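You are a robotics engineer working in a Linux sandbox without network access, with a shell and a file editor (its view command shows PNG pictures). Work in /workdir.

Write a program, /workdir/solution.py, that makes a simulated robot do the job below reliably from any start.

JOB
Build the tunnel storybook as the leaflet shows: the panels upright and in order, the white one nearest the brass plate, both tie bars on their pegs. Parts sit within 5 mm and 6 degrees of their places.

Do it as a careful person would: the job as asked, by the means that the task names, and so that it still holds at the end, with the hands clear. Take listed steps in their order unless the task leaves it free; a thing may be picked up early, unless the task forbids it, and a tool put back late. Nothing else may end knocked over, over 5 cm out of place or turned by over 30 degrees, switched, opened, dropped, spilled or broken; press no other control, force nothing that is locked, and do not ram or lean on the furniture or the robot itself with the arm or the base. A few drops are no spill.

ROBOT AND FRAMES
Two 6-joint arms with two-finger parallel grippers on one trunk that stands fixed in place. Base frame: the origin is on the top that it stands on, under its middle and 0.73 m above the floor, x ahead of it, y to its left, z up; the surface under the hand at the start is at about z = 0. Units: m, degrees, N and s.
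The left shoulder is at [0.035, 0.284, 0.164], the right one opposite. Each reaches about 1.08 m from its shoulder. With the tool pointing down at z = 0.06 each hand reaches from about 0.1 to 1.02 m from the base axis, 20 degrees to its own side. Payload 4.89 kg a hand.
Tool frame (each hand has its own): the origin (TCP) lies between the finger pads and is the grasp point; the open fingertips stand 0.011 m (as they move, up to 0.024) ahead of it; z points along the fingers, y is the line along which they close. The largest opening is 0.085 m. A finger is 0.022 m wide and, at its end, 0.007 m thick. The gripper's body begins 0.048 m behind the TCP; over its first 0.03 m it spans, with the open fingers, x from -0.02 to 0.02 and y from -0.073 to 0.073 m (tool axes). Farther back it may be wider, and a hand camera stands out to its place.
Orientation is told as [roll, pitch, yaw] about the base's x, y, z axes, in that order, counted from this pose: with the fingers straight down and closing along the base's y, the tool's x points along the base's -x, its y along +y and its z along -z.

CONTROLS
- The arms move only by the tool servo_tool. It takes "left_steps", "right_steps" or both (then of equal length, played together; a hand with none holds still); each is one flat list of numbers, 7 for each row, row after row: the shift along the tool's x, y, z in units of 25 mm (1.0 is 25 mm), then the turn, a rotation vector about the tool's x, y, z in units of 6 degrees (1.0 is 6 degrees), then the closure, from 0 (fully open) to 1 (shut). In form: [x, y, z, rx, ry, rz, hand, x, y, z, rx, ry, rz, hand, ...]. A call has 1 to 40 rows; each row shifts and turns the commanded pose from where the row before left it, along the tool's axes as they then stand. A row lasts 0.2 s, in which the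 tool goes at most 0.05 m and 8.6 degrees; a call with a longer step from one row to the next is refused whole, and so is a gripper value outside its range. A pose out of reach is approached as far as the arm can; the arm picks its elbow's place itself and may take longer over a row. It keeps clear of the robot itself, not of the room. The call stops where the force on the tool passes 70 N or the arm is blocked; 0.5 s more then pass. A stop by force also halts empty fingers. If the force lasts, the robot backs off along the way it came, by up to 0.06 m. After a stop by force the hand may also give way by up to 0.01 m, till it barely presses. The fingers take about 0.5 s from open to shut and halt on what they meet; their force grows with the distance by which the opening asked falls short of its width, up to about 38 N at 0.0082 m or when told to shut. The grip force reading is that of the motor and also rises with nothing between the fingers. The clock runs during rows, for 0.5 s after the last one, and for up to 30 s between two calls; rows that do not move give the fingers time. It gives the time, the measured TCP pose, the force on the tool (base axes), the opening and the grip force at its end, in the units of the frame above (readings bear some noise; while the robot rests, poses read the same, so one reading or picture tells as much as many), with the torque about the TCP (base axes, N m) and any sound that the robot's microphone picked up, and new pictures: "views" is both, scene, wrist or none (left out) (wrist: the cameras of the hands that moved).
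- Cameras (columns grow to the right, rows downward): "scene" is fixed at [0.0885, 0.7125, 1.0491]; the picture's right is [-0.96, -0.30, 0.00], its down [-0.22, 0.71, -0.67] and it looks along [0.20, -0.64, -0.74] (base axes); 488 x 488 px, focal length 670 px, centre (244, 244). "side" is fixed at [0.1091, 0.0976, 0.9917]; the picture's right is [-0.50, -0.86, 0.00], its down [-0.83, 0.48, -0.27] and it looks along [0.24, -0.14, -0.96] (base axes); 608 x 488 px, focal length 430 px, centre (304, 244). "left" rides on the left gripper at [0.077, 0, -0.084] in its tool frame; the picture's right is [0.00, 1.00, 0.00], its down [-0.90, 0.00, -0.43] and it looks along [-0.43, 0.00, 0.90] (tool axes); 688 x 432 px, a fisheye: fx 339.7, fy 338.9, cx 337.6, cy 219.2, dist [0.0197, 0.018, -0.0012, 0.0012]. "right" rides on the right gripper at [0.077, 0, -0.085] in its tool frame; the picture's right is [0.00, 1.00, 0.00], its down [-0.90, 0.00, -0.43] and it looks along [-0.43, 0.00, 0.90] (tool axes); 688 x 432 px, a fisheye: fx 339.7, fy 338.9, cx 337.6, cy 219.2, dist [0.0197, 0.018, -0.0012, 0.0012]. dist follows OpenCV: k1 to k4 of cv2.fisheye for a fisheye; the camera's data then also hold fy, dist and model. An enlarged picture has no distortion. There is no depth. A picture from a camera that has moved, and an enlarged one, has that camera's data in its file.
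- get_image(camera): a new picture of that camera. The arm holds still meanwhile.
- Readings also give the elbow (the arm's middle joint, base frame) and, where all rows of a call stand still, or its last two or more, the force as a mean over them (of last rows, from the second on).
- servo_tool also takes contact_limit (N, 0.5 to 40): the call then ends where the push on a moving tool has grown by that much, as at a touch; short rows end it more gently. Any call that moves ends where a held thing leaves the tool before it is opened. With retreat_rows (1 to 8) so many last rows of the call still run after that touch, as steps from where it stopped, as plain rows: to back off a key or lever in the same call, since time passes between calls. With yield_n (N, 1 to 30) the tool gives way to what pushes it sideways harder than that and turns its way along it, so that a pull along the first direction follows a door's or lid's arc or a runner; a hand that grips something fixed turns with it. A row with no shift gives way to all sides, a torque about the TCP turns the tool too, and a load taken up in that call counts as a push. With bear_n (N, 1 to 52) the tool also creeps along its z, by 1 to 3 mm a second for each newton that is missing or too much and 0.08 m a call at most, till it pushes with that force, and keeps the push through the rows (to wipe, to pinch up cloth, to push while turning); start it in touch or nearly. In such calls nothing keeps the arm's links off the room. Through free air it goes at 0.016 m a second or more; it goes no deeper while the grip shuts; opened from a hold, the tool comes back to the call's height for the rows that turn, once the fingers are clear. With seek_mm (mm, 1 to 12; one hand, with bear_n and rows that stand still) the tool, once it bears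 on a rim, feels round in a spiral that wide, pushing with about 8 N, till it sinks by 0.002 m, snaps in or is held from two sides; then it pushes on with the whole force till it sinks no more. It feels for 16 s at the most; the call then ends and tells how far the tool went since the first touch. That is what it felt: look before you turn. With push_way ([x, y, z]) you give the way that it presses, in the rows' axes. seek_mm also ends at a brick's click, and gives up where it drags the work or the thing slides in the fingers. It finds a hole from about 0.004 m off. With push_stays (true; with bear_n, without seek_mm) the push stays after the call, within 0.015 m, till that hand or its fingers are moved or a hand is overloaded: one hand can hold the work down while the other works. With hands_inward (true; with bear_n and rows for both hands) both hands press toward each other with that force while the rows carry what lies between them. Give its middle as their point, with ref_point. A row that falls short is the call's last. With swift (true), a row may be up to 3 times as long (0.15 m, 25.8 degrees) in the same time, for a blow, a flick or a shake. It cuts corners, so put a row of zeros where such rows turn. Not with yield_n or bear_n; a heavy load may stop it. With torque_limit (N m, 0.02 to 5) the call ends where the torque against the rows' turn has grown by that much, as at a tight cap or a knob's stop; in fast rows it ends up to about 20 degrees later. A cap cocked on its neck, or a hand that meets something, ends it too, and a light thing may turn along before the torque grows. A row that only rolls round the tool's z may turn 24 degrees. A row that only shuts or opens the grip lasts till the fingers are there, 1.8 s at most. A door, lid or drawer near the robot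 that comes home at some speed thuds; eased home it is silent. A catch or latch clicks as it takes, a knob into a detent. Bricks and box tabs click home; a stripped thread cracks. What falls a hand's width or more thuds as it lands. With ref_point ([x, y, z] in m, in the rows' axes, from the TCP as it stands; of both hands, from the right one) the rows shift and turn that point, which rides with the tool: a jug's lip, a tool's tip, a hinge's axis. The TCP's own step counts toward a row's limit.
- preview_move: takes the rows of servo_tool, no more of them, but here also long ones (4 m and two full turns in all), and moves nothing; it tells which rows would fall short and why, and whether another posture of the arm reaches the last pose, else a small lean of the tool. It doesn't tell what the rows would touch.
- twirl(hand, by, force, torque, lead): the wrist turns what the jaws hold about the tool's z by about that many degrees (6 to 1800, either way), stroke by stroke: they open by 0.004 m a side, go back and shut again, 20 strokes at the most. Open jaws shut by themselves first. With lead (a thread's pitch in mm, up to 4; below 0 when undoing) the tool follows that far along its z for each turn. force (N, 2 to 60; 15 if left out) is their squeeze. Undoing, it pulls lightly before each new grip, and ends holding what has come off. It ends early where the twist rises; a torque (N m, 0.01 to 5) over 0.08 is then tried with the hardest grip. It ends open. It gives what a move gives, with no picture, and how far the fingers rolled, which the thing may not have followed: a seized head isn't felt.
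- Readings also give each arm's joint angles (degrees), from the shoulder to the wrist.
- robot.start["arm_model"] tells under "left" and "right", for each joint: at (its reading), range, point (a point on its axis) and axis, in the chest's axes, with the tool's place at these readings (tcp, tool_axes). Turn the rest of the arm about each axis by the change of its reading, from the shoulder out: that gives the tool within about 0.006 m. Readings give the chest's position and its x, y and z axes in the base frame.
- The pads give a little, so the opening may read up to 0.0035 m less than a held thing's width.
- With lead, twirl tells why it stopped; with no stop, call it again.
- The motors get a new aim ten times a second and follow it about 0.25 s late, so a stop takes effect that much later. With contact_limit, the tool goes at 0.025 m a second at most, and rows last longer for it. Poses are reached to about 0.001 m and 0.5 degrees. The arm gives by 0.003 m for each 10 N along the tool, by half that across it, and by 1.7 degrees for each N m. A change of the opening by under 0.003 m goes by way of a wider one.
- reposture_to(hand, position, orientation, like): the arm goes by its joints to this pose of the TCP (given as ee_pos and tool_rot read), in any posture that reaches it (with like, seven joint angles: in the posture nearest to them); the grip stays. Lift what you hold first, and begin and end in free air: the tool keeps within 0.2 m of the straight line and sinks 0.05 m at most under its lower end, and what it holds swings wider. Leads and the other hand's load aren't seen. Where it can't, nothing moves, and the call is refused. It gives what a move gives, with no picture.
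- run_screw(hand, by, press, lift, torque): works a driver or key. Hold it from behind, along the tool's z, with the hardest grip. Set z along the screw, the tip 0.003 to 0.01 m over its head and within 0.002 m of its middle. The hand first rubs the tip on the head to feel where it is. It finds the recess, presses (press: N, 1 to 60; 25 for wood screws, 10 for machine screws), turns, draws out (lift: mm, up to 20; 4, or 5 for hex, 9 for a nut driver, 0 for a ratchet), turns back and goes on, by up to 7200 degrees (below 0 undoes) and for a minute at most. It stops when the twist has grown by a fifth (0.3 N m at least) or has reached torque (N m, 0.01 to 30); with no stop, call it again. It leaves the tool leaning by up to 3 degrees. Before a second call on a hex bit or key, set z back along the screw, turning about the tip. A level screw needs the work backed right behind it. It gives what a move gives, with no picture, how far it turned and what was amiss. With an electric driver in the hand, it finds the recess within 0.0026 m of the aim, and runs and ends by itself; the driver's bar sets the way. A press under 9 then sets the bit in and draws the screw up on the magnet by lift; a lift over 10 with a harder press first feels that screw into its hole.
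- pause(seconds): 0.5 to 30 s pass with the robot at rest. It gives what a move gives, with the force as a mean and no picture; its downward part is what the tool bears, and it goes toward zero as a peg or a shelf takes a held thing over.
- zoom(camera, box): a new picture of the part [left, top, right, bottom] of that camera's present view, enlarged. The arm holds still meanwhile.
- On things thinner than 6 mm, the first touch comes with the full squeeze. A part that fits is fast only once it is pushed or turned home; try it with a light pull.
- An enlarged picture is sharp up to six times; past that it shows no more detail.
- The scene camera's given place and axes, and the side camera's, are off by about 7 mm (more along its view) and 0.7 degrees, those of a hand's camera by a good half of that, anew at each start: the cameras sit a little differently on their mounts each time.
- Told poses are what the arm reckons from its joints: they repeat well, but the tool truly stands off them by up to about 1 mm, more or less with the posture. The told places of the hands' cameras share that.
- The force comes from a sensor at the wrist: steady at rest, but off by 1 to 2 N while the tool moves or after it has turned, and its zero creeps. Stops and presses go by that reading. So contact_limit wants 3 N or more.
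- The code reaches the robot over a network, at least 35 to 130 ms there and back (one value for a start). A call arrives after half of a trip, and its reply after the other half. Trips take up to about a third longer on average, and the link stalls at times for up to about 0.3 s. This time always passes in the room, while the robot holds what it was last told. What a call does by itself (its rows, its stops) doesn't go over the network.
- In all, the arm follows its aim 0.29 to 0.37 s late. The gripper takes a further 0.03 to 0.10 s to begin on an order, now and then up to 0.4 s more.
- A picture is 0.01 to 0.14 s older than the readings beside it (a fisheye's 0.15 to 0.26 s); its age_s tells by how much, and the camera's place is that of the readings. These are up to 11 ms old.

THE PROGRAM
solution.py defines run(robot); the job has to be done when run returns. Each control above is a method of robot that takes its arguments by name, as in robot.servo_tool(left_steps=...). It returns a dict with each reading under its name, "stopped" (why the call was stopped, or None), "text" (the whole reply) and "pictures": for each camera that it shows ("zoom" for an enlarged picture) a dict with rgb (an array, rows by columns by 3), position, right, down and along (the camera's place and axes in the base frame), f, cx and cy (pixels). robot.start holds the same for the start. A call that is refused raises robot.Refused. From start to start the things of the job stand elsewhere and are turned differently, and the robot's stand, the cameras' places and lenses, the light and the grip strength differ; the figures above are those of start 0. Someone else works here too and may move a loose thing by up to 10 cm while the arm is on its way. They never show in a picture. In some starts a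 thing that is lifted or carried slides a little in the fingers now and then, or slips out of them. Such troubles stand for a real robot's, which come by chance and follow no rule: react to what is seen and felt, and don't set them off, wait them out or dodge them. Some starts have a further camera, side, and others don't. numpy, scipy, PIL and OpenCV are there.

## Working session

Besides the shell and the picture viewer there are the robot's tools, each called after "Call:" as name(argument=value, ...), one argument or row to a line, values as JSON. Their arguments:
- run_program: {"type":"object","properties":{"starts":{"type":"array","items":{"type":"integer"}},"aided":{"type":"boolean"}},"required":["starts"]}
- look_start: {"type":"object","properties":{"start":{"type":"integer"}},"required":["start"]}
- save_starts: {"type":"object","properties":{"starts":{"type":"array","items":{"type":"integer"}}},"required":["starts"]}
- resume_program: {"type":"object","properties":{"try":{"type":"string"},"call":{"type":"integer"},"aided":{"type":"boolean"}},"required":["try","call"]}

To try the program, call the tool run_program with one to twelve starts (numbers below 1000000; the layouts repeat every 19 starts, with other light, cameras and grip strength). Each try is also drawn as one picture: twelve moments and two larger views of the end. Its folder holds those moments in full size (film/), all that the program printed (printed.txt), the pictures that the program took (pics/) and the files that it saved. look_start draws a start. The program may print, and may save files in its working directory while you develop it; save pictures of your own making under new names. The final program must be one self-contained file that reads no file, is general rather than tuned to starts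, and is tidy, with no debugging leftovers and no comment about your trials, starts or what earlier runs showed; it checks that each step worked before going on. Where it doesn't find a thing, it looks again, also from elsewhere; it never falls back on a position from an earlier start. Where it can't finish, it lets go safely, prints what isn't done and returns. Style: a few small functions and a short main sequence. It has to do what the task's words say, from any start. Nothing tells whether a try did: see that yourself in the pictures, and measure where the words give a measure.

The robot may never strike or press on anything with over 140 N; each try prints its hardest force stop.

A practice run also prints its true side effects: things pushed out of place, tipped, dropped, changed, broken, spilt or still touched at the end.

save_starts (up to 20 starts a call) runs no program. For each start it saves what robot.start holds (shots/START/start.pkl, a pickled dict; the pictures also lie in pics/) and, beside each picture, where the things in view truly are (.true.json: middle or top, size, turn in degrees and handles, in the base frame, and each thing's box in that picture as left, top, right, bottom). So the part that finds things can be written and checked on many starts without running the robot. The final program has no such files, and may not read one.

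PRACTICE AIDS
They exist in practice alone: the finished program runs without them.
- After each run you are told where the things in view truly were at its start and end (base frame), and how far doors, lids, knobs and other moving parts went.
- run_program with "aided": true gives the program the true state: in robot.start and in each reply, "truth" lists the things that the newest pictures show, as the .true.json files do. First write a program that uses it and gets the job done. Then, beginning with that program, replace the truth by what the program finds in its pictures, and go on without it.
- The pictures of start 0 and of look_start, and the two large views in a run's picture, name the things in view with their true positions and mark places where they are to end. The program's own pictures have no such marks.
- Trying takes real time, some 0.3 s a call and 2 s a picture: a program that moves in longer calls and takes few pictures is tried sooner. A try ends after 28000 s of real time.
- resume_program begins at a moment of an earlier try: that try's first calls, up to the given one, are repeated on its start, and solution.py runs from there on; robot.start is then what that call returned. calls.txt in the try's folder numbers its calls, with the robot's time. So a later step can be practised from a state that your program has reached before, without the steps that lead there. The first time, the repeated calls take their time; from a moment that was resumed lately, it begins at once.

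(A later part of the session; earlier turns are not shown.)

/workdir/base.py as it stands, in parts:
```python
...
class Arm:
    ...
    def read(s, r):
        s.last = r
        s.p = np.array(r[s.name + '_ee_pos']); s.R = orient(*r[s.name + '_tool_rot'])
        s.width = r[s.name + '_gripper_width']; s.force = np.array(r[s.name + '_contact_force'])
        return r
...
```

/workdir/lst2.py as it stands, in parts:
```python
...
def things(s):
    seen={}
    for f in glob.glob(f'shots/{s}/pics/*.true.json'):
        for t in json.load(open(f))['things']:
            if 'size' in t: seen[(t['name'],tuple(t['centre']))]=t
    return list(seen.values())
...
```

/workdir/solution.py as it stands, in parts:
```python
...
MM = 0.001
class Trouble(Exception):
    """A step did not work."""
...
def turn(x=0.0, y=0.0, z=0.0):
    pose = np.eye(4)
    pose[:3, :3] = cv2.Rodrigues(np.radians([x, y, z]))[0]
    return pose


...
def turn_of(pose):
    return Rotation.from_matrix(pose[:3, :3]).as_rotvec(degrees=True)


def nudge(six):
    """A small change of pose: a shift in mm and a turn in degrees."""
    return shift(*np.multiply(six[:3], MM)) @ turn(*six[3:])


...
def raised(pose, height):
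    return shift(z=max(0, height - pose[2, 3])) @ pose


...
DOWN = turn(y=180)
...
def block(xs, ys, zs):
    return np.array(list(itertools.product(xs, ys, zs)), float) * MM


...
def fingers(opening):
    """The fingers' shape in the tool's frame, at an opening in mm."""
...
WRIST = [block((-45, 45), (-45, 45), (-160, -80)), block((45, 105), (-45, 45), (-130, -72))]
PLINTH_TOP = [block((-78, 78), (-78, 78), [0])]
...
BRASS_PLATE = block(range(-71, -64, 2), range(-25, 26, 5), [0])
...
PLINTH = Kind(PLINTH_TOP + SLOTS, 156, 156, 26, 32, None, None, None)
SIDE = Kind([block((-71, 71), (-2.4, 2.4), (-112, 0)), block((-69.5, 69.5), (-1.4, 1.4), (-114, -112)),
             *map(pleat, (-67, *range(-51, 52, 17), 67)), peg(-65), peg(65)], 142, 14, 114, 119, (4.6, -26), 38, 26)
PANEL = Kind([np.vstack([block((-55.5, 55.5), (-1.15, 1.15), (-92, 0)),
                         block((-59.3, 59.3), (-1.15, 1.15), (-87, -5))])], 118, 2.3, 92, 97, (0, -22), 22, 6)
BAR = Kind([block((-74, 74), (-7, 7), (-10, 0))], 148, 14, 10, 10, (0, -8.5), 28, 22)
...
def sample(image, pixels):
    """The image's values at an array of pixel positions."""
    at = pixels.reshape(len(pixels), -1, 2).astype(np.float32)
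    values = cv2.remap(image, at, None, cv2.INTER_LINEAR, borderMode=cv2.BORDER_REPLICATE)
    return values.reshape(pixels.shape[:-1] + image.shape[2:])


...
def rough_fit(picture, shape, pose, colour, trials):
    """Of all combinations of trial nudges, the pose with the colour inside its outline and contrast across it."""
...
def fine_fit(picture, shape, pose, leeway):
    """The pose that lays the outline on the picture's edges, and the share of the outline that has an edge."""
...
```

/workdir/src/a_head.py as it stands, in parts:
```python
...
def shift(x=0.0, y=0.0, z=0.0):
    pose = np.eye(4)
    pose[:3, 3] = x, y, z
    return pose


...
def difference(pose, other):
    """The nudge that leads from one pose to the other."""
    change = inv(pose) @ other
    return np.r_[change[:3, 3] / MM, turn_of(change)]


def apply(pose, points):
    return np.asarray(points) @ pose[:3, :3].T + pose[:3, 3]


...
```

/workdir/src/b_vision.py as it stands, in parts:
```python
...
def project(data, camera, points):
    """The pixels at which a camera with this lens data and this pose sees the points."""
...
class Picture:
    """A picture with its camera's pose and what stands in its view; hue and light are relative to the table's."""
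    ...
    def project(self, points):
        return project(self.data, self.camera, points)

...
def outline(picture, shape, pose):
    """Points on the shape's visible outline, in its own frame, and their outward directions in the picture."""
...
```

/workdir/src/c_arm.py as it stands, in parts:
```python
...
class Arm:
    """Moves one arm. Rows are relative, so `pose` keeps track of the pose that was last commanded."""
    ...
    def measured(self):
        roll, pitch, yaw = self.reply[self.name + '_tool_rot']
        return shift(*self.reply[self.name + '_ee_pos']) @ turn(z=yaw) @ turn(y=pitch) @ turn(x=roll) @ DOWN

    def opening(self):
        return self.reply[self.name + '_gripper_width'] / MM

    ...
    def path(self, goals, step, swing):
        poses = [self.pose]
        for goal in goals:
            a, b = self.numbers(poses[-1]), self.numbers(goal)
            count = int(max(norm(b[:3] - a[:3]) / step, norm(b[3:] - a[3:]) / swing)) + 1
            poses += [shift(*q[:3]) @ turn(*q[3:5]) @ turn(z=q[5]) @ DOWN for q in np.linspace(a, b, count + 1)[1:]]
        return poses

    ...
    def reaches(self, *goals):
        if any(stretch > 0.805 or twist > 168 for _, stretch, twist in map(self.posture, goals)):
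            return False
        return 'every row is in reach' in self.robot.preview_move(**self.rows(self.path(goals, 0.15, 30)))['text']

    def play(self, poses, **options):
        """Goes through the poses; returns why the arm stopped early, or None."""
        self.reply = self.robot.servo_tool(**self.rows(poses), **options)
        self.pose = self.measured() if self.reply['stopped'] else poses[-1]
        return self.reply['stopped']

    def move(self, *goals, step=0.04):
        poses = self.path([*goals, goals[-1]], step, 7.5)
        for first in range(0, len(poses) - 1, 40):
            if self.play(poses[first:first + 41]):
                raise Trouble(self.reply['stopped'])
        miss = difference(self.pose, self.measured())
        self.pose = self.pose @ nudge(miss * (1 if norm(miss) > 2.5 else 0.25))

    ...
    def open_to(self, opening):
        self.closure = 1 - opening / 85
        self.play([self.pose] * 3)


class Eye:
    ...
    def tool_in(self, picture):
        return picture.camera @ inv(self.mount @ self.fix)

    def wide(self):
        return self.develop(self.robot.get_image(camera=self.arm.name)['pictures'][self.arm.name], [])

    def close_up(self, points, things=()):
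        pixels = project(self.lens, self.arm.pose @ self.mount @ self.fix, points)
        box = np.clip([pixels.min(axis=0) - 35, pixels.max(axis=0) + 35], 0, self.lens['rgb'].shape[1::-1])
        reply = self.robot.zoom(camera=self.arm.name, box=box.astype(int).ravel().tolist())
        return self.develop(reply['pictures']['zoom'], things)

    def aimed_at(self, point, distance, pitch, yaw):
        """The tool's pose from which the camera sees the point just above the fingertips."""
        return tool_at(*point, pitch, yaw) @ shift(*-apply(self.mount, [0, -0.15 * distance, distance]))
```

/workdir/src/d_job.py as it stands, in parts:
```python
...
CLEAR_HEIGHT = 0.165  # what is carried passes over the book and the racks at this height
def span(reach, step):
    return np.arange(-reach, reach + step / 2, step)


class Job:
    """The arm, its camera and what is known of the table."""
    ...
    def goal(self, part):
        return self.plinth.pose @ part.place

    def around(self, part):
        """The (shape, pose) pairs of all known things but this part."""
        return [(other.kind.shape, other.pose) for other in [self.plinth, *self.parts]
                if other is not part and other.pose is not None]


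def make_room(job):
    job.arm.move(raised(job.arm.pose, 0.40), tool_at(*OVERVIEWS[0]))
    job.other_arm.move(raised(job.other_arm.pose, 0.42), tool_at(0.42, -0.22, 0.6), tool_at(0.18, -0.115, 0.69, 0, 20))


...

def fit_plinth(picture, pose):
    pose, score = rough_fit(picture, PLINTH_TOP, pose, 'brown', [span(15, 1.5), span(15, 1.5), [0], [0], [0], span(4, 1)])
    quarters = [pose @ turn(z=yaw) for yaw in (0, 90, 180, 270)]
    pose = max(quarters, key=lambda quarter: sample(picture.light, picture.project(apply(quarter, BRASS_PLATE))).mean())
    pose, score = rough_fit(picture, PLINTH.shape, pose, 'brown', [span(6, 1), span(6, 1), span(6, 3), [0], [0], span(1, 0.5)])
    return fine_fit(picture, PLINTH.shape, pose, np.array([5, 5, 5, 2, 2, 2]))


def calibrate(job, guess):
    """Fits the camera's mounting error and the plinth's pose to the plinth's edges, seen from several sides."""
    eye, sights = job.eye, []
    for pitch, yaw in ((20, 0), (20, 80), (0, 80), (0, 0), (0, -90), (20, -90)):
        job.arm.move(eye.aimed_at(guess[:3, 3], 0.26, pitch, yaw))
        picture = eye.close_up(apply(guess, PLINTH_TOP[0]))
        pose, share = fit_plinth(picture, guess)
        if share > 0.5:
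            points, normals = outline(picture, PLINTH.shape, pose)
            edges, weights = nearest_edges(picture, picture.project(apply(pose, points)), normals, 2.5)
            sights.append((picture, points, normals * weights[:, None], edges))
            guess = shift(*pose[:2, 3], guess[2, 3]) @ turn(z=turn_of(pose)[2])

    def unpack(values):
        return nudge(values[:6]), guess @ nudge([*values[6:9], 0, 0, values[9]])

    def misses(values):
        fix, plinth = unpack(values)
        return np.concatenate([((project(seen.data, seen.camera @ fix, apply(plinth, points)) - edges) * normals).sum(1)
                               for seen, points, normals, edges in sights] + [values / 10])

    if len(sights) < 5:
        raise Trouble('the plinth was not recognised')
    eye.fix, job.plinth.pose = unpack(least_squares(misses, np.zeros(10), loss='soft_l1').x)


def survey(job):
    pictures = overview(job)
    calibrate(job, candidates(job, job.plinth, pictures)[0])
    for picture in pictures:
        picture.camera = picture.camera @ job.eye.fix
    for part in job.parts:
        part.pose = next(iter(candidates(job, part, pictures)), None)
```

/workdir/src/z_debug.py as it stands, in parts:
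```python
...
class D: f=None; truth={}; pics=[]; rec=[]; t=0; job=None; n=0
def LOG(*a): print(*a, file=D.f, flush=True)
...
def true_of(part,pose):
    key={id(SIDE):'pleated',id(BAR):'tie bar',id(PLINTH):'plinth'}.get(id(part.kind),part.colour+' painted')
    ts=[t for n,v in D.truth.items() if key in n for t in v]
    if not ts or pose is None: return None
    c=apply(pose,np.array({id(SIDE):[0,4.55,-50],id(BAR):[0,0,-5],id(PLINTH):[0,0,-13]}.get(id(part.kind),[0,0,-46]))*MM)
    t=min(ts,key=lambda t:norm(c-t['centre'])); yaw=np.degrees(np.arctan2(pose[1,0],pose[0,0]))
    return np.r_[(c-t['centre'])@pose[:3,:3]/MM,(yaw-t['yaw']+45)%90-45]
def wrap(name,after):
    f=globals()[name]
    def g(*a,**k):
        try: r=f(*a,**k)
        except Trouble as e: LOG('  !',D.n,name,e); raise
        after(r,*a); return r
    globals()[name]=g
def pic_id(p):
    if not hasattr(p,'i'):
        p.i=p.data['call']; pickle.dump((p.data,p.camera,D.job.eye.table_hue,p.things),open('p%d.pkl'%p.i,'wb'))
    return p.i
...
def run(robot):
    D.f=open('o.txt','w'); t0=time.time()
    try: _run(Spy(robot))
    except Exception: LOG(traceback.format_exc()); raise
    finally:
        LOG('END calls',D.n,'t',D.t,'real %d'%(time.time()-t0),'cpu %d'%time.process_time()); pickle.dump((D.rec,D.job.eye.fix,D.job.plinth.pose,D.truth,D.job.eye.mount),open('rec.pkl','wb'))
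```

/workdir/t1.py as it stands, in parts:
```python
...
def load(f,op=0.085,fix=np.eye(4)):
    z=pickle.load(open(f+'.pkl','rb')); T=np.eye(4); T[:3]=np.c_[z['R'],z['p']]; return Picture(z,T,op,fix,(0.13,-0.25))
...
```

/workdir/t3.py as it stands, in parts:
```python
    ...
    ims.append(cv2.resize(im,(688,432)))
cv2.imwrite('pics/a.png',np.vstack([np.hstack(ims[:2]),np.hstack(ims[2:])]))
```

```bash
cd /workdir; head -21 runs/010_start0/o.txt | grep fine; for s in 0 2 3 7; do grep -v "rough\|fine " runs/010_start$s/o.txt | sed 's/  cand //; s/ panel//; s/  */ /g' | awk '/calib|END/{print; next}{sub(/\].*/,"]"); printf "%s; ",$0}'; done
```

```text
     fine  14 0.80 [-0.5 -0.4  1.   0.2 -0.3  0.2]
     fine  16 0.87 [-0.6  0.1  1.2  0.3  0.  -0. ]
     fine  18 0.90 [ 0.1 -0.2 -0.7  0.2  0.2  0.1]
     fine  20 0.89 [ 0.7  0.2 -0.5  0.2 -0.2  0. ]
     fine  22 0.95 [-0.3  0.  -0.8 -0.  -0.2 -0. ]
     fine  24 0.94 [-0.1  0.4  0.9 -0.2 -0.1 -0.1]
plinth [4. 0. 0. 0.];  calib [ 1.5 -3. -2.2 0.1 0. -0.7] [-0.3 0.4 -0.1 0.4] hue 0.14 -0.29
left side [6. 6.5 0. 4. ]; right side [-0.6 7.5 0. 1. ]; orange [0.8 1.2 0. 1. ]; red [ 6.1 -1.7 0. 1. ]; blue [0.8 1.2 0. 1. ]; pink [ 3.1 -1.8 0. 1. ]; teal [0.4 3.1 0. 1. ]; yellow [ 3.1 -1.8 0. 1. ]; green [0.8 1.2 0. 1. ]; white [ 4.2 -2.8 0. 1. ]; back tie bar [1.8 1.3 0. 1. ]; front tie bar [ 1.5 -2.8 0. 1. ]; END calls 24 t 31.9 real 90 cpu 31
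plinth [2. 2. 0. 0.];  calib [-1.2 0.5 -3.8 0.1 0.1 -1.7] [-0.1 -0.9 0.6 2.2] hue 0.15 -0.25
left side [ 9.2 -5.8 0. 1. ]; right side [-1. 10.5 0. 3. ]; orange [-5. 2. 0. 3.]; red [ 0.9 -15.8 0. -2. ]; blue [-9. 1. 0. 3.]; pink [ 1.7 -14.2 0. 1. ]; teal [-4. 0.8 0. 0. ]; yellow [ 2.2 -15.1 0. -2. ]; green [-8. 2. 0. 3.]; white [ -53.8 -198.2 0. 19. ]; back tie bar [ 1.9 -6.1 0. 3. ]; front tie bar [-2.4 6.9 0. -1. ]; END calls 24 t 32.7 real 93 cpu 31
plinth [ 2. -2. 0. 0.];  calib [-2.9 -1. 2.7 -0. 0.6 -1.7] [-0.1 -1.4 0.5 1.5] hue 0.13 -0.29
left side [-0.1 -3.1 0. 0. ]; right side [ 0.4 10.6 0. 1. ]; orange [1.8 4.1 0. 4. ]; red [-2.7 -8.6 0. 0. ]; blue [-467.7 156.8 0. 31. ]; pink [-0.9 -9.4 0. 0. ]; teal [1. 0.1 0. 1. ]; yellow [-3.2 -9.5 0. 0. ]; green [-7.6 5.2 0. 1. ]; white [-8.6 -7.1 0. 0. ]; back tie bar [-0.3 -5. 0. 2. ]; front tie bar [ 6. -4. 0. 2.]; END calls 24 t 34.6 real 93 cpu 31
plinth [ 4. -6. 0. 0.];  calib [-0.9 -4.2 -0.7 0.1 0.8 -0.9] [-0.9 -0.5 0.2 0.8] hue 0.10 -0.27
left side [2.7 3.2 0. 1. ]; right side [1. 9.4 0. 1. ]; orange [-1.5 2.4 0. 1. ]; red [-2.7 -3.1 0. 1. ]; blue [-1.3 3.4 0. 1. ]; pink [ 4. -3.2 0. 1. ]; teal [3.8 3.3 0. 1. ]; yellow [-7.1 1.4 0. 1. ]; green [-1.3 3.4 0. 1. ]; white [-0.3 -3.1 0. -2. ]; back tie bar [-3. 1. 0. 0.]; front tie bar [ 3.1 -0.4 0. 0. ]; END calls 24 t 34.1 real 93 cpu 30
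```

```bash
cd /workdir; cat > off.py <<'E'
import pickle,glob,time,sys,os
exec(''.join(open(f).read() for f in sorted(glob.glob('src/[a-e]_*.py'))))
np.set_printoptions(precision=2,suppress=True,linewidth=170)
def pic(d,i): return Picture(*pickle.load(open(f'{d}/p{i}.pkl','rb')))
def rec(d): return pickle.load(open(d+'/rec.pkl','rb'))
def draw(p,shape,poses,txt='',size=450):
    im=np.ascontiguousarray(p.data['rgb'][...,::-1]); im=(255*(im/255.)**.7).astype(np.uint8)
    for pose,c in zip(poses[::-1],[(0,255,0),(0,0,255),(255,0,0)]):
        try: P,_=outline(p,shape,pose)
        except Trouble: continue
        for u in p.project(apply(pose,P)): cv2.circle(im,np.int32(u*8),12,c,-1,cv2.LINE_AA,3)
    cv2.putText(im,txt,(5,25),0,.9,(0,255,255),2)
    im=cv2.copyMakeBorder(im,0,688-im.shape[0],0,688-im.shape[1],cv2.BORDER_CONSTANT)
    return cv2.resize(im,(size,size),interpolation=cv2.INTER_AREA)
def sheet(ims,cols=3):
    while len(ims)%cols: ims.append(ims[0]*0)
    cv2.imwrite('pics/a.png',np.vstack([np.hstack(ims[r:r+cols]) for r in range(0,len(ims),cols)]))
E
cat > t4.py <<'E'
from off import *
for s in (2,3):
    d=f'runs/010_start{s}'; R,fix,P,th,M=rec(d)
    for r in R:
        if r[0]=='fine':
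            p=pic(d,r[1]); print(r[1],p.data.get('age_s'),difference(shift(*th['dark wooden plinth'][0]['centre'][:2],.032),r[-1][0]),difference(P,p.camera@fix@inv(p.camera)@r[-1][0]))
E
python t4.py
```

```text
14 0.241 [ 0.36  0.69 -3.27  0.28 -0.17  0.45] [ 0.19 -0.38  0.02  0.21 -0.08 -0.03]
16 0.238 [-2.46 -0.37 -3.43  0.18  0.26  0.38] [-0.49 -0.03 -0.14  0.09  0.2  -0.09]
18 0.24 [-2.09  0.79 -2.77 -0.17  0.19  0.56] [-0.38 -0.04  0.23 -0.37 -0.42 -0.04]
20 0.249 [ 1.3   1.27 -2.56  0.31 -0.08  0.64] [-0.18  0.37  0.41 -0.33  0.02  0.04]
22 0.236 [ 2.11 -2.56 -2.82 -0.   -0.22  0.62] [ 0.27 -0.07  0.15  0.1   0.41  0.02]
24 0.247 [ 1.42 -1.01 -3.43 -0.18 -0.22  0.41] [-0.54  0.17 -0.13 -0.1  -0.15 -0.06]
14 0.162 [ 0.91  0.21  3.43 -0.38 -0.02 -0.24] [ 0.12  0.    0.21  0.02 -0.02  0.02]
16 0.173 [-1.4  -0.38  3.46  0.01 -0.17 -0.31] [ 0.1  -0.09  0.24  0.08  0.22 -0.05]
18 0.171 [-2.25 -1.31  3.4  -0.12  0.07 -0.32] [-0.59  0.06  0.06 -0.17 -0.18 -0.03]
20 0.158 [-0.45  0.23  3.3  -0.1  -0.   -0.31] [-0.24  0.16 -0.05 -0.34 -0.   -0.02]
22 0.166 [ 1.53 -1.31  3.3  -0.14  0.2  -0.29] [ 0.03 -0.02 -0.04 -0.14  0.44 -0.  ]
24 0.167 [ 1.43 -2.06  3.07 -0.21  0.3  -0.28] [-0.09  0.12 -0.17 -0.21 -0.09 -0.02]
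```

```bash
cd /workdir; python - <<'E'
s=open('/workdir/src/d_job.py').read()
a=s.index("def fit_plinth"); b=s.index("def survey")
s=s[:a]+'''def fit_plinth(picture, pose):
    pose, _ = rough_fit(picture, PLINTH_TOP, pose, 'brown', [span(15, 1.5), span(15, 1.5), [0], [0], [0], span(4, 1)])
    pose = max((pose @ turn(z=yaw) for yaw in (0, 90, 180, 270)),
               key=lambda turned: sample(picture.light, picture.project(apply(turned, BRASS_PLATE))).mean())
    pose, _ = rough_fit(picture, PLINTH.shape, pose, 'brown', [span(6, 1), span(6, 1), span(6, 3), [0], [0], span(1, 1)])
    return fine_fit(picture, PLINTH.shape, pose, [5, 5, 5, 2, 2, 2])


def calibrate(job, guess):
    """Fits the camera's mounting error and the plinth's pose to views of the plinth from several sides."""
    eye, sights = job.eye, []
    for pitch, yaw, aside in ((25, 0, 50), (20, 80, 40), (0, 80, -40), (0, 0, -50), (0, 0, 50), (0, -90, 50),
                              (0, -90, -50), (25, -90, -40)):
        job.arm.move(eye.aimed_at(guess[:3, 3], 0.27, pitch, yaw) @ shift(y=aside * MM))
        picture = eye.close_up(apply(guess, PLINTH_TOP[0]))
        pose, share = fit_plinth(picture, guess)
        if share > 0.5:
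            sights.append((picture.camera, inv(picture.camera) @ pose))
            guess = shift(*pose[:2, 3], guess[2, 3]) @ turn(z=turn_of(pose)[2])

    def unpack(values):
        return nudge(values[:6]), guess @ nudge([*values[6:9], 0, 0, values[9]])

    def misses(values):
        fix, plinth = unpack(values)
        seen = [difference(plinth, camera @ fix @ pose) / [0.3, 0.3, 0.4, 0.25, 0.25, 0.1] for camera, pose in sights]
        return np.r_[np.ravel(seen), values / [4, 4, 4, 0.4, 0.4, 0.4, 20, 20, 1, 5]]

    if len(sights) < 6:
        raise Trouble('the plinth was not recognised')
    eye.fix, job.plinth.pose = unpack(least_squares(misses, np.zeros(10), loss='soft_l1').x)


'''+s[b:]
open('/workdir/src/d_job.py','w').write(s)
s=open('/workdir/src/c_arm.py').read()
s=s.replace('''    def move(self, *goals, step=0.04):
        poses = self.path([*goals, goals[-1]], step, 7.5)
''','''    def move(self, *goals, opening=None, step=0.04):
        if opening is not None:
            self.closure = 1 - opening / 85
        poses = self.path([*goals, goals[-1], goals[-1]], step, 7.5)
''').replace('''        self.closure = 1 - opening / 85
        self.play([self.pose] * 3)''','''        self.move(self.pose, opening=opening)''')
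open('/workdir/src/c_arm.py','w').write(s)
E
cat > src/e_build.py <<'E'


# ---------------------------------------------------------------- choosing a grip

def grips(kind):
    """The tool's poses in a part's frame by which it may be held, plainest first."""
    offsets = [x for x in span(51, 17) if abs(x) < kind.length / 2 - 22]
    options = sorted(itertools.product(offsets, span(24, 8), (180, 0)), key=lambda o: abs(o[0]) / 17 + abs(o[1]) / 10)
    return [nudge([x, kind.grip[0], kind.grip[1] + 0.19 * abs(lean), 0, lean, 0]) @ nudge([0, 0, 24, 0, 0, yaw]) @ DOWN
            for x, lean, yaw in options]


def filled(shape):
    """Points that fill the shape's pieces, at most 8 mm apart."""
    return np.vstack([block(*(np.linspace(low, high, int((high - low) / 8) + 2)
                              for low, high in zip(piece.min(axis=0) / MM, piece.max(axis=0) / MM)))
                      for piece in shape])


def free_grips(kind, pose, things):
    """The grips to which the hand can come down without meeting any of the things."""
    hand = filled(fingers(kind.opening) + WRIST)
    boxes = [(inv(other) @ pose, np.vstack(shape).min(axis=0) - [3 * MM, 3 * MM, 1], np.vstack(shape).max(axis=0) + 3 * MM)
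             for shape, other in things]
    for grip in grips(kind):
        if not any(np.all(abs(apply(local @ grip, hand) - (high + low) / 2) < (high - low) / 2, axis=1).any()
                   for local, low, high in boxes):
            yield grip


def viewpoint(kind, pose, grip):
    """The tool's pose for a close look at a part; a panel is seen a little from its front."""
    tool = pose @ shift(y=0.035 if kind is PANEL else 0) @ turn(*turn_of(grip))
    return raised(tool @ shift(-0.02, 0, -0.135), CLEAR_HEIGHT + 0.02)


def carried(kind, pose):
    return raised(pose, CLEAR_HEIGHT + kind.height * MM)


def choose_grip(job, part, pose, goal):
    kind = part.kind
    for grip in free_grips(kind, pose, job.around(part)):
        way = [pose, carried(kind, pose), carried(kind, goal), goal]
        if job.arm.reaches(viewpoint(kind, pose, grip), *(step @ grip for step in way)):
            return grip
    raise Trouble('the hand cannot get at it')


# ---------------------------------------------------------------- handling one part

def inspect(job, part, pose, grip):
    """The part's pose from a close look at where it should be."""
    shape = part.kind.shape
    job.arm.move(viewpoint(part.kind, pose, grip), opening=85)
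    picture = job.eye.close_up(apply(pose, np.vstack(shape)), job.around(part))
    for trials in ([span(15, 3), span(11, 1), [0], [0], [0], span(5, 1)],
                   [span(6, 1), span(2, 0.5), [0], span(4, 1), [0], span(1, 0.5)]):
        pose, score = rough_fit(picture, shape, pose, part.colour, trials)
    pose, share = fine_fit(picture, shape, pose, [3, 3, 0.3, 2, 0.2, 2])
    if score < 0.25 or share < 0.4:
        raise Trouble('it is not where it should be')
    return pose


def held_pose(job, part, expected):
    """The held part's pose in the tool's frame, as the camera sees it."""
    shape = part.kind.shape
    corners = apply(expected, np.vstack(shape))
    corners[:, 0] = np.maximum(corners[:, 0], 0.025 if part.kind is PANEL else -0.03)
    picture = job.eye.close_up(apply(job.arm.pose, corners))
    tool = job.eye.tool_in(picture)
    pose, score = rough_fit(picture, shape, tool @ expected, part.colour,
                            [span(8, 1), span(1, 0.5), span(8, 1), [0], span(6, 1), [0]])
    pose, share = fine_fit(picture, shape, pose, [5, 0.5, 5, 0.2, 3, 0.3])
    if score < 0.25 or share < 0.4:
        raise Trouble('it is not seen in the fingers')
    return inv(tool) @ pose


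def level(kind, pose):
    return shift(*pose[:2, 3], kind.top * MM) @ turn(z=np.degrees(np.arctan2(pose[1, 0], pose[0, 0])))


def pick(job, part, grip):
    arm, kind = job.arm, part.kind
    tool = (level(kind, part.pose) if kind is BAR else part.pose) @ grip
    arm.move(raised(tool, arm.pose[2, 3] - 0.02), shift(z=(10 - kind.grip[1]) * MM) @ tool, opening=kind.opening)
    arm.touch(tool, 6)
    if arm.measured()[2, 3] > tool[2, 3] + 3 * MM:
        raise Trouble('the fingers met something on their way')
    arm.open_to(0)
    if abs(arm.opening() - kind.width) > 1.2:
        raise Trouble('the fingers did not close on it')
    arm.move(carried(kind, part.pose) @ grip, step=0.025)


def put(job, part, grip, goal):
    arm, kind, held = job.arm, part.kind, inv(grip)
    entry = {id(SIDE): 20, id(PANEL): 94, id(BAR): 14}[id(kind)]
    hover = shift(z=(entry + 16) * MM) @ goal
    arm.move(carried(kind, goal) @ grip, hover @ grip)
    for aside in (0, 0, 1.2, -1.2):
        held = held_pose(job, part, held)
        seat = goal @ shift(y=aside * MM) @ inv(held)
        arm.move(shift(z=(entry + 8) * MM) @ seat)
        arm.touch(shift(z=-5 * MM) @ seat, 8)
        if arm.measured()[2, 3] < seat[2, 3] + 4 * MM:
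            break
        arm.move(hover @ inv(held), step=0.02)
    else:
        raise Trouble('it does not go in')
    arm.open_to(kind.release)
    part.pose = goal
    arm.move(raised(arm.pose, CLEAR_HEIGHT + 0.025), step=0.02)


def bring(job, part, goal):
    grip = choose_grip(job, part, part.pose, goal)
    part.pose = inspect(job, part, part.pose, grip)
    pick(job, part, grip)
    put(job, part, grip, goal)
    part.pose = inspect(job, part, goal, grip)
E
cat > src/y_test.py <<'E'
def run(robot):
    job=Job(robot); make_room(job); survey(job)
    for part in job.parts:
        try: bring(job,part,job.goal(part))
        except Trouble as e:
            if 'get at' in str(e): continue
            pic_id(job.eye.wide()); LOG('TROUBLE',e,job.arm.reply['text'][:600]); return
E
python - <<'E'
s=open('/workdir/src/z_debug.py').read()
s=s.replace("#MORE",'''wrap('choose_grip',lambda r,job,part,pose,goal:LOG('#',D.n,part.name,'grip',difference(np.eye(4),r@DOWN)))
wrap('inspect',lambda r,job,part,*a:LOG('  seen',D.n,true_of(part,r),'togoal',difference(job.goal(part),r) if norm(difference(job.goal(part),r))<30 else ''))
wrap('held_pose',lambda r,job,part,e:LOG('  held',D.n,difference(e,r),'err',true_of(part,job.arm.measured()@r)))
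_touch=Arm.touch
def touch(s,g,f):
    r=_touch(s,g,f); LOG('  touch',D.n,r,(s.measured()-g)[:3,3]/MM,s.reply['left_contact_force'],s.opening()); return r
Arm.touch=touch
#MORE''')
open('/workdir/src/z_debug.py','w').write(s)
E
cat > mk.sh <<'E'
cd /workdir; if [ "$1" = final ]; then cat src/[a-x]_*.py > solution.py; else cat src/[a-z]_*.py > solution.py; fi; python -c "import solution"
E
sh mk.sh
```

```text
(no output)
```

Call:
run_program(
  starts=[0,3],
  aided=true,
)

```text
start 0: the program ran to its end; ended at 120 s after 68 calls; force stops 0; side effects: tb side is still touched; picture: runs/011_start0/film.png
truly, at the start (base frame, m): black pleated side middle [0.457, 0.128, 0.069], turned 167.0 degrees; black pleated side middle [0.452, -0.294, 0.069], turned 176.0 degrees; white painted panel middle [0.357, -0.288, 0.051], turned -94.0 degrees; green painted panel middle [0.277, 0.169, 0.051], turned -103.0 degrees; yellow painted panel middle [0.268, -0.283, 0.051], turned -94.0 degrees; teal painted panel middle [0.409, 0.139, 0.051], turned -103.0 degrees; pink painted panel middle [0.402, -0.291, 0.051], turned -94.0 degrees; blue painted panel middle [0.321, 0.159, 0.051], turned -103.0 degrees; red painted panel middle [0.312, -0.286, 0.051], turned -94.0 degrees; orange painted panel middle [0.365, 0.149, 0.051], turned -103.0 degrees; dark tie bar middle [0.167, -0.347, 0.005], turned 80.0 degrees; dark tie bar middle [0.473, -0.094, 0.005], turned 80.0 degrees; storybook leaflet middle [0.624, -0.062, 0.133], turned -90.0 degrees; slotted rack middle [0.373, 0.147, 0.01], turned -103.0 degrees; slotted rack middle [0.365, -0.289, 0.01], turned -94.0 degrees; brown front cover middle [0.49, 0.442, 0.014], turned -90.0 degrees
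truly, at the end (base frame, m): black pleated side middle [0.339, -0.119, 0.112], turned 90.0 degrees; black pleated side middle [0.34, -0.005, 0.076], turned -90.0 degrees; white painted panel middle [0.357, -0.288, 0.051], turned -94.0 degrees; green painted panel middle [0.276, 0.169, 0.051], turned -103.0 degrees; yellow painted panel middle [0.267, -0.283, 0.051], turned -94.0 degrees; teal painted panel middle [0.407, 0.139, 0.051], turned -103.0 degrees; pink painted panel middle [0.402, -0.291, 0.051], turned -94.0 degrees; blue painted panel middle [0.32, 0.159, 0.051], turned -103.0 degrees; red painted panel middle [0.312, -0.286, 0.051], turned -94.0 degrees; orange painted panel middle [0.364, 0.149, 0.051], turned -103.0 degrees; dark tie bar middle [0.167, -0.347, 0.005], turned 80.0 degrees; dark tie bar middle [0.473, -0.094, 0.005], turned 80.0 degrees; dark wooden plinth middle [0.34, -0.062, 0.019], turned -90.0 degrees; slotted rack middle [0.365, -0.289, 0.01], turned -94.0 degrees; storybook leaflet middle [0.624, -0.062, 0.133], turned -90.0 degrees; slotted rack middle [0.371, 0.148, 0.01], turned -103.0 degrees
truly, parts that move: orange page flap turns from 180 (shut) to 0 (open) degrees: -0 at the start, -0 to -0 on the way, -0 at the end

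start 3: the program ran to its end; ended at 390 s after 208 calls; force stops 0; side effects: none; picture: runs/011_start3/film.png
truly, at the start (base frame, m): black pleated side middle [0.514, 0.127, 0.069], turned 173.0 degrees; black pleated side middle [0.403, -0.319, 0.069], turned -156.0 degrees; white painted panel middle [0.316, -0.357, 0.051], turned -66.0 degrees; green painted panel middle [0.33, 0.149, 0.051], turned -97.0 degrees; yellow painted panel middle [0.234, -0.393, 0.051], turned -66.0 degrees; teal painted panel middle [0.464, 0.133, 0.051], turned -97.0 degrees; pink painted panel middle [0.357, -0.339, 0.051], turned -66.0 degrees; blue painted panel middle [0.375, 0.143, 0.051], turned -97.0 degrees; red painted panel middle [0.275, -0.375, 0.051], turned -66.0 degrees; orange painted panel middle [0.42, 0.138, 0.051], turned -97.0 degrees; dark tie bar middle [0.212, -0.079, 0.005], turned -179.0 degrees; dark tie bar middle [0.534, -0.178, 0.005], turned -92.0 degrees; storybook leaflet middle [0.674, -0.112, 0.133], turned -90.0 degrees; slotted rack middle [0.428, 0.137, 0.01], turned -97.0 degrees; orange page flap middle [0.455, 0.37, 0.012], turned to -0.0 degrees (shut 180.0, open 0.0); brown front cover middle [0.54, 0.392, 0.014], turned -90.0 degrees
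truly, at the end (base frame, m): black pleated side middle [0.391, -0.172, 0.076], turned 90.0 degrees; black pleated side middle [0.391, -0.054, 0.076], turned -90.0 degrees; white painted panel middle [0.331, -0.112, 0.078], turned -90.0 degrees; green painted panel middle [0.349, -0.113, 0.078], turned -90.0 degrees; yellow painted panel middle [0.366, -0.112, 0.078], turned -90.0 degrees; teal painted panel middle [0.383, -0.113, 0.078], turned -90.0 degrees; pink painted panel middle [0.4, -0.113, 0.078], turned -90.0 degrees; blue painted panel middle [0.417, -0.113, 0.078], turned -90.0 degrees; red painted panel middle [0.433, -0.113, 0.078], turned -90.0 degrees; orange painted panel middle [0.45, -0.113, 0.078], turned -90.0 degrees; dark tie bar middle [0.455, -0.113, 0.131], turned -90.0 degrees; dark tie bar middle [0.326, -0.112, 0.131], turned -90.0 degrees; dark wooden plinth middle [0.391, -0.113, 0.019], turned -90.0 degrees; slotted rack middle [0.326, -0.352, 0.01], turned -67.0 degrees; storybook leaflet middle [0.674, -0.112, 0.133], turned -90.0 degrees; slotted rack middle [0.434, 0.136, 0.01], turned -97.0 degrees
truly, parts that move: orange page flap turns from 180 (shut) to 0 (open) degrees: -0 at the start, -0 to -0 on the way, -0 at the end; purple page flap turns from 180 (shut) to 0 (open) degrees: -0 at the start, -0 to -0 on the way, -0 at the end
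```

```bash
cd /workdir; cat > sh.sh <<'E'
# compact log
sed -n '/calib/,$p' $1/o.txt | sed 's/  */ /g; s/\[ /[/g; s/ \]/]/g; s/\. / /g; s/\.\]/]/g' | awk '/ cand/{sub(/\].*/,"]"); sub(/ cand/,""); printf "%s;",$0; next} /^#|END|TROUB/{printf "\n"} / rough/{printf " r%s",$4; next} / fine/{printf " f%s",$3; next} {printf "%s |",$0}'; echo
E
sh sh.sh runs/011_start0; sh sh.sh runs/011_start3
```

```text
 calib [2 -2.8 -2.8 0.1 -0.1 -0.2] [-0.4 0.4 0.6 -0.2] hue 0.14 -0.29 | left side [3.7 10.8 0 1]; right side [-0.6 7.5 0 1]; orange panel [3.1 -0.4 0 1]; red panel [12 0.6 0 1]; blue panel [-3.1 0.4 0 1]; pink panel [4.9 2.3 0 1]; teal panel [-3.7 2.1 0 -2]; yellow panel [7 0.4 0 1]; green panel [-3.1 0.4 0 1]; white panel [1.9 1.1 0 1]; back tie bar [2.8 1.5 0 1]; front tie bar [1.8 1.3 0 1];
# 29 left side grip [0 4.6 -2 0 -0 180] | r0.76 r0.85 f0.87 seen 31 [0.8 0.4 0 0.3] togoal  | touch 33 False [0.2 0.4 0.5] [-0.5, -0.1, 0.3] 38.199999999999996 | r0.80 f0.76 held 37 [-0.8 -0.8 -0.6 0.1 -0.1 -0.2] err [0.9 -1 -0.1 -0.3] | touch 39 True [0.3 -0.1 4.6] [-0.4, -0.3, 0.3] 14.0 | r0.61 r0.75 f0.83 seen 43 [-0 -0.6 0.6 -0.1] togoal [-0.2 1.2 0.1 -0.8 0 0] |
# 44 right side grip [0 4.6 -2 0 -0 180] | r0.68 r0.76 f0.50 seen 46 [1.1 0.1 0.3 -0.6] togoal  | touch 48 False [0.3 0.1 1] [-0.4, 0.0, 0.4] 38.199999999999996 | r0.71 f0.83 held 52 [-0.3 -0.6 -0.8 -0.4 -0.1 0.4] err [0.3 -1 0.5 0.1] | touch 54 True [-0.3 -0 25.2] [-0.2, 0.0, 1.2] 14.0 | r0.74 f0.81 held 56 [0 -0.1 0.1 0.1 0.1 -0.2] err [0.2 -1.3 0.8 -0.5] | touch 58 True [0.3 -0.3 25.1] [-1.0, -0.5, 1.2] 14.0 | r0.76 f0.85 held 60 [0.3 -0 -0.1 0.1 0.1 -0.1] err [0.7 -1 0.4 -0.1] | touch 62 True [0.4 0.1 25.5] [-0.3, 1.0, 0.4] 14.0 | r0.76 f0.81 held 64 [-0.2 -0 0 0.1 0.1 -0.1] err [0.8 -0.9 0.5 -0.2] | touch 66 True [-0.6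 0.1 25.1] [0.7, -0.7, 0.9] 14.0 |
TROUBLE it does not go in t: 120.0 |left_ee_pos: [0.3396, -0.1189, 0.1613] |left_tool_rot: [0.1, 0.1, 179.8] |left_contact_force: [-0.6, -0.5, -1.4] |left_mean force: [-0.49, -0.56, -1.01] |left_torque: [0.06, -0.09, -0.01] |left_gripper_width: 0.014 |left_grasp_force: 37.7 |left_joint angles: [49.8, 18.6, 0.0, 96.1, 114.8, 90.0, -130.3] |left_elbow: [0.1421, 0.3122, 0.567] |right_ee_pos: [0.1803, -0.115, 0.6898] |right_tool_rot: [0.1, 0.0, 19.8] |right_contact_force: [-0.1, -1.5, 0.4] |right_mean force: [-0.17, -1.47, 0.38] |right_torque: [0.24, 0.0, 0.0] |right_gripper_width: 0.085 |right_grasp_force: 0.1 |right_joint angles: [44.3,  |
END calls 68 t 120.0 real 131 cpu 34 |
 calib [-2.5 -0.8 3.1 0 0.2 -0.2] [-0.1 -1.5 0.1 -0.1] hue 0.13 -0.29 | left side [0.3 7.7 0 0]; right side [-3.2 6.2 0 1]; orange panel [-0.2 2 0 1]; red panel [1.3 0.5 0 0]; blue panel [-5.1 0.5 0 1]; pink panel [1.3 0.5 0 0]; teal panel [-3 -0.3 0 1]; yellow panel [0.9 -0.4 0 0]; green panel [-7 -0.7 0 1]; white panel [-0.1 2.2 0 0]; back tie bar [0 -1 0 -1]; front tie bar [-2 -0 0 2];
# 29 left side grip [0 4.6 -2 0 -0 180] | r0.62 r0.80 f0.83 seen 31 [-0.6 0.3 -0 -0.4] togoal  | touch 33 False [0.6 0.2 -0.2] [0.3, 0.1, 0.2] 38.1 | r0.70 f0.70 held 37 [3.2 0.5 -0.1 -0.1 1 -0.1] err [1 0 0.1 -0.4] | touch 39 True [-0.1 -0.5 5.5] [-1.0, 0.3, 0.1] 14.1 | r0.68 r0.70 f0.86 seen 43 [0 0.5 0.2 -0] togoal [-1.1 1.2 0.1 -0.5 -0.1 0.1] |
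# 44 right side grip [0 4.6 -2 0 -0 180] | r0.65 r0.78 f0.84 seen 46 [-1.2 -0.2 0.1 0.2] togoal  | touch 48 False [-0.1 0.2 -0] [0.1, -0.1, -0.3] 38.1 | r0.70 f0.83 held 52 [0.2 0.5 -0.5 -0.1 0 -0] err [-0.3 0.3 -0.4 -0.2] | touch 54 True [0.1 0.4 5.1] [0.6, 0.5, 0.6] 14.1 | r0.54 r0.58 f0.87 seen 58 [0.4 -1 0.3 -0.1] togoal [0.5 1.2 0.3 -1.1 -0.2 -0] |
# 59 orange panel grip [0 0 2 0 -0 180] | r0.69 r0.84 f0.94 seen 61 [-1.1 -1.1 -0 0.1] togoal  | touch 63 False [0.2 -0.1 0.1] [-0.1, -0.5, 0.3] 22.1 | r0.87 f1.00 held 67 [-0 0.5 -2.5 -0 -0.5 -0.1] err [-0.6 -0.1 -2.2 -0.2] | touch 69 False [0.3 0.2 1.9] [-0.9, 0.6, 4.2] 1.9 | r0.85 r0.91 f0.97 seen 73 [-0.8 0.1 0.1 -0.1] togoal [-0.2 -0.4 0 -0.1 0 -0] |
# 74 red panel grip [0 0 2 0 -0 180] | r0.65 r0.81 f0.93 seen 76 [-0.7 -0.4 -0.2 -0.4] togoal  | touch 78 False [-0.2 -0.4 0.1] [-0.2, -0.4, 0.1] 22.1 | r0.92 f1.00 held 82 [0.7 0.5 -1.7 -0.1 -0.1 -0.1] err [0.1 0.3 -1.5 -0.1] | touch 84 True [0.3 0 3.3] [0.2, 0.0, 0.4] 1.9 | r0.80 r0.83 f0.99 seen 88 [-1.3 0.1 0.2 0.3] togoal [-0.7 -0.6 0.1 0.1 0 0.4] |
# 89 blue panel grip [0 0 2 0 -0 180] | r0.67 r0.94 f0.93 seen 91 [-1 -0.6 -0 -0] togoal  | touch 93 False [0.5 -0.2 -0.7] [0.0, -0.6, -0.1] 22.4 | r0.91 f0.99 held 97 [0.9 0.6 0.6 -0.1 0 -0] err [-0.3 0.5 0 -0.3] | touch 99 True [-0.1 -0 4.6] [-0.2, 0.2, 0.9] 1.9 | r0.79 r0.81 f0.99 seen 103 [-1.4 0 0.2 0.2] togoal [-0.8 -0.7 0.1 0.1 0.1 0.3] |
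# 104 pink panel grip [0 0 2 0 -0 180] | r0.76 r0.95 f0.93 seen 106 [-1.3 -0.1 0 -0.5] togoal  | touch 108 False [0.3 -0.2 0.1] [0.1, 0.3, 0.1] 22.1 | r0.92 f1.00 held 112 [1.3 0.6 0.9 -0.1 -0.2 -0] err [0.1 0.7 1.2 -0.1] | touch 114 True [0.3 -0.4 6] [-0.2, 0.0, 0.3] 1.9 | r0.90 r0.91 f1.00 seen 118 [-0.5 -0.2 0.2 0.1] togoal [-0.9 -0.9 0.1 0 0 0.2] |
# 119 teal panel grip [0 0 2 0 -0 180] | r0.64 r0.97 f0.94 seen 121 [-1 -0.7 -0.3 0] togoal  | touch 123 False [-0.4 -0.2 -0.1] [0.3, 0.0, -0.1] 21.6 | r0.97 f0.96 held 127 [0.7 0.5 -2.6 -0.1 0.1 -0] err [-0.7 0.7 -3.3 -0.5] | touch 129 False [-0.3 -0.7 2] [-0.4, 0.0, 3.2] 1.9 | r0.91 r0.94 f0.99 seen 133 [-1.1 -0.2 0.1 0] togoal [-0.6 -0.8 0 -0 0 0.1] |
# 134 yellow panel grip [3.3 0 3.3 12.6 0 179.6] | r0.70 r0.79 f0.92 seen 136 [-1.5 -0.1 -0.1 -0.5] togoal  | touch 138 False [0.1 -0.1 0.1] [0.0, 0.1, -0.3] 22.1 | r0.87 f0.98 held 142 [-1.3 0.5 -4.3 -0 -1.2 -0.2] err [-1.6 0.4 -4.2 -0.4] | touch 144 False [0.8 -0.2 1.8] [-0.4, -0.9, 4.3] 1.9 | r0.74 r0.79 f1.00 seen 148 [-1.3 -0.3 0.1 -0.1] togoal [0.1 -0.7 -0.1 -0.2 -0 -0] |
# 149 green panel grip [0 0 2 0 -0 180] | r0.62 r0.83 f0.94 seen 151 [-0.9 -1.4 -0.1 0.1] togoal  | touch 153 False [0.2 -0.2 -0.1] [-0.1, -0.5, 0.1] 22.4 | r0.85 f0.99 held 157 [-0.3 0.4 -3.7 -0.1 -0.5 -0.1] err [-1.4 0.8 -4.4 -0.5] | touch 159 False [-0.2 -0.2 1] [-0.2, 0.1, 0.6] 1.9 | r0.81 r0.82 f0.98 seen 163 [-0.3 -0.2 0.1 -0.1] togoal [0.2 -0.8 -0 -0 0 -0] |
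# 164 white panel grip [0 0 2 0 -0 180] | r0.59 r0.76 f0.91 seen 166 [-0.9 -0.1 0 0.4] togoal  | touch 168 False [0.7 0.4 0.5] [0.3, 0.0, 0.0] 22.1 | r0.80 f1.00 held 172 [-0.1 0.4 -4.5 -0 -0.3 -0.1] err [-1.2 0.5 -4.7 -0.2] | touch 174 False [0.4 -0 0.7] [-0.1, 0.1, 2.6] 1.9 | r0.74 r0.74 f1.00 seen 178 [-1.4 -0.3 0.1 -0.2] togoal [-0 -1 -0 0.1 -0 -0.1] |
# 179 back tie bar grip [0 0 15.5 0 -0 0] | r0.91 r0.91 f1.00 seen 181 [-0.3 -0.8 0.1 -0.1] togoal  | touch 183 False [0.2 -0.6 -0.2] [0.2, 0.0, -0.2] 28.0 | r0.83 f0.89 held 187 [-2.9 -0.6 1.2 0 0 -0.1] err [-2.6 -0.6 1 -0.2] | touch 189 True [0.8 -0.6 5.8] [-0.4, -0.3, 1.3] 14.1 | r0.75 r0.76 f0.97 seen 193 [-1.1 -0.1 0.1 -0.1] togoal [0.5 0 -0 -2.7 0 -0] |
# 194 front tie bar grip [-34 0 15.5 0 -0 180] | r0.67 r0.74 f0.89 seen 196 [-1 0.1 0 0.3] togoal  | touch 198 False [-0.5 -0.8 0.1] [0.3, 0.2, -0.6] 27.5 | r0.92 f0.80 held 202 [-1.4 0.1 4.4 0 -5.5 -0.4] err [-3 0.2 4.3 -0.5] | touch 204 True [0.4 0.1 5.9] [-0.4, 0.1, 1.3] 14.1 | r0.77 r0.77 f0.97 seen 208 [-1 0.2 0.2 -0] togoal [0.4 -0.9 0 -0.2 -0 0.1] |
END calls 208 t 390.0 real 421 cpu 45 |
```

```bash
cd /workdir; cat > show.py <<'E'
from off import *
# show.py run_start:ids ...
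ims=[]
for a in sys.argv[1:]:
    d,ids=a.split(':'); d='runs/'+d.replace('_','_start'); R=rec(d)[0]
    for i in map(int,ids.split(',')):
        rs=[r for r in R if r[1]==i]; p=pic(d,i)
        ims.append(draw(p,rs[-1][2],[rs[0][3],rs[-1][-1][0]],f'{d[5:]}:{i}') if rs else draw(p,None,[],f'{d[5:]}:{i}'))
sheet(ims,min(3,len(ims)))
E
python show.py 011_3:187,202,172,37 011_0:52,46
```

```text
(no output)
```

View /workdir/pics/a.png

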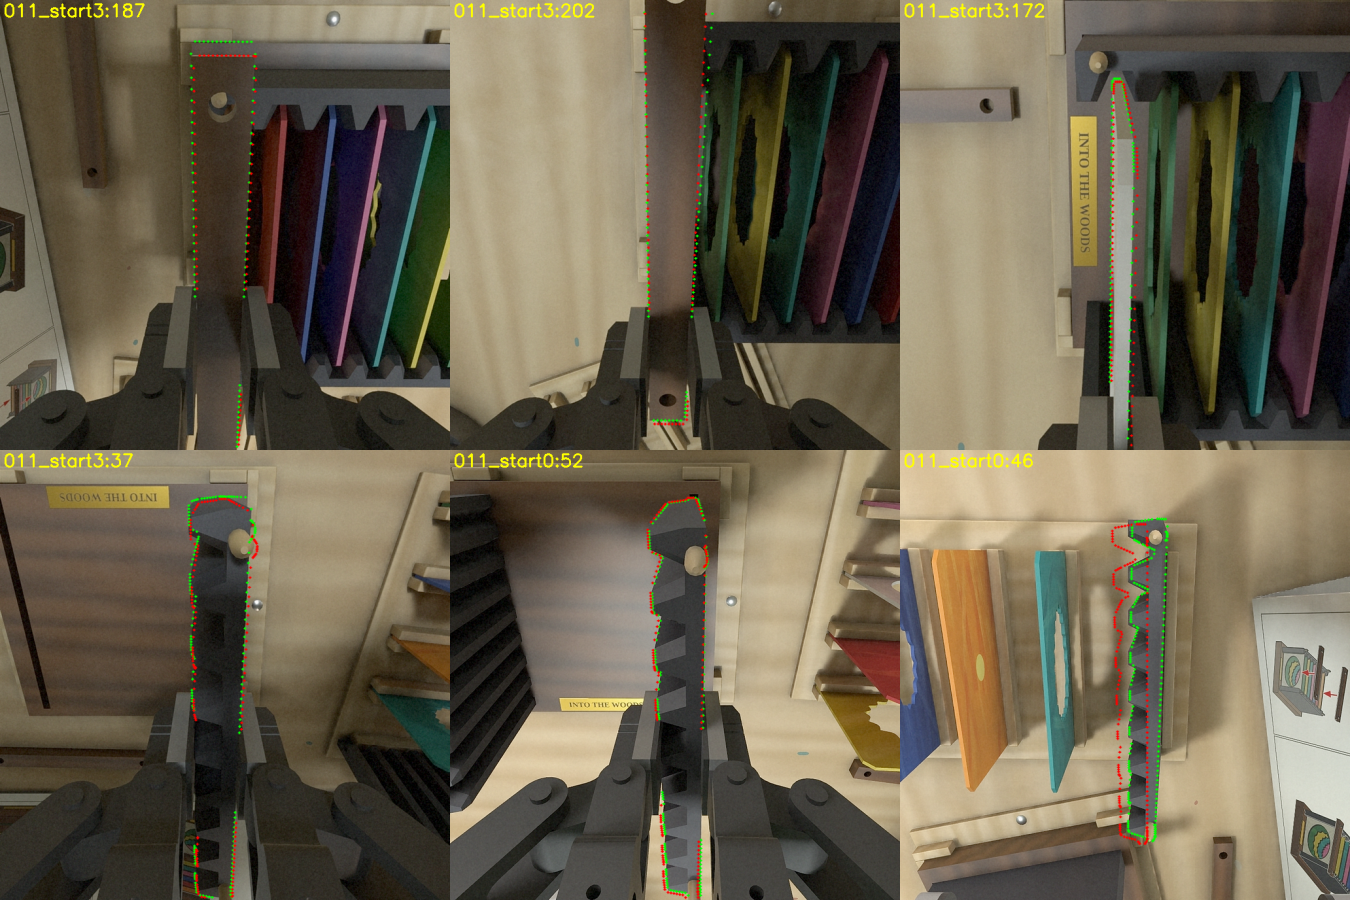

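```bash
cd /workdir; cp src/y_test.py y_main.txt; cat > src/y_test.py <<'E'
def run(robot):
    robot.start['arm_model']={'left':{'point':[[0.06,0.42,0]]}}
    a=Arm(robot,'left'); a.closure=1; H=a.pose.copy()
    for dx,dy in ((0,0),(0,1.5),(0,-4.5),(3.5,-1.5),(-2.5,0.5)):
        a.move(shift(dx*MM,dy*MM,-0.008)@H)
        a.touch(shift(dx*MM,dy*MM,-0.041)@H,8); LOG(dx,dy,(a.measured()-H)[:3,3]/MM); t=D.t
        s=a.play([a.pose]*3,bear_n=10,seek_mm=6); LOG('  ',(a.measured()-H)[:3,3]/MM,a.reply['left_contact_force'],D.t-t,[l for l in a.reply['text'].split('\n') if not l.startswith(('left_','right_','chest','t:'))])
        a.move(shift(z=0.03)@a.pose,step=0.02)
E
sed -i "s/; pickle.dump((D.rec/\n        if D.job: pickle.dump((D.rec/" src/z_debug.py; sh mk.sh
```

```text
(no output)
```

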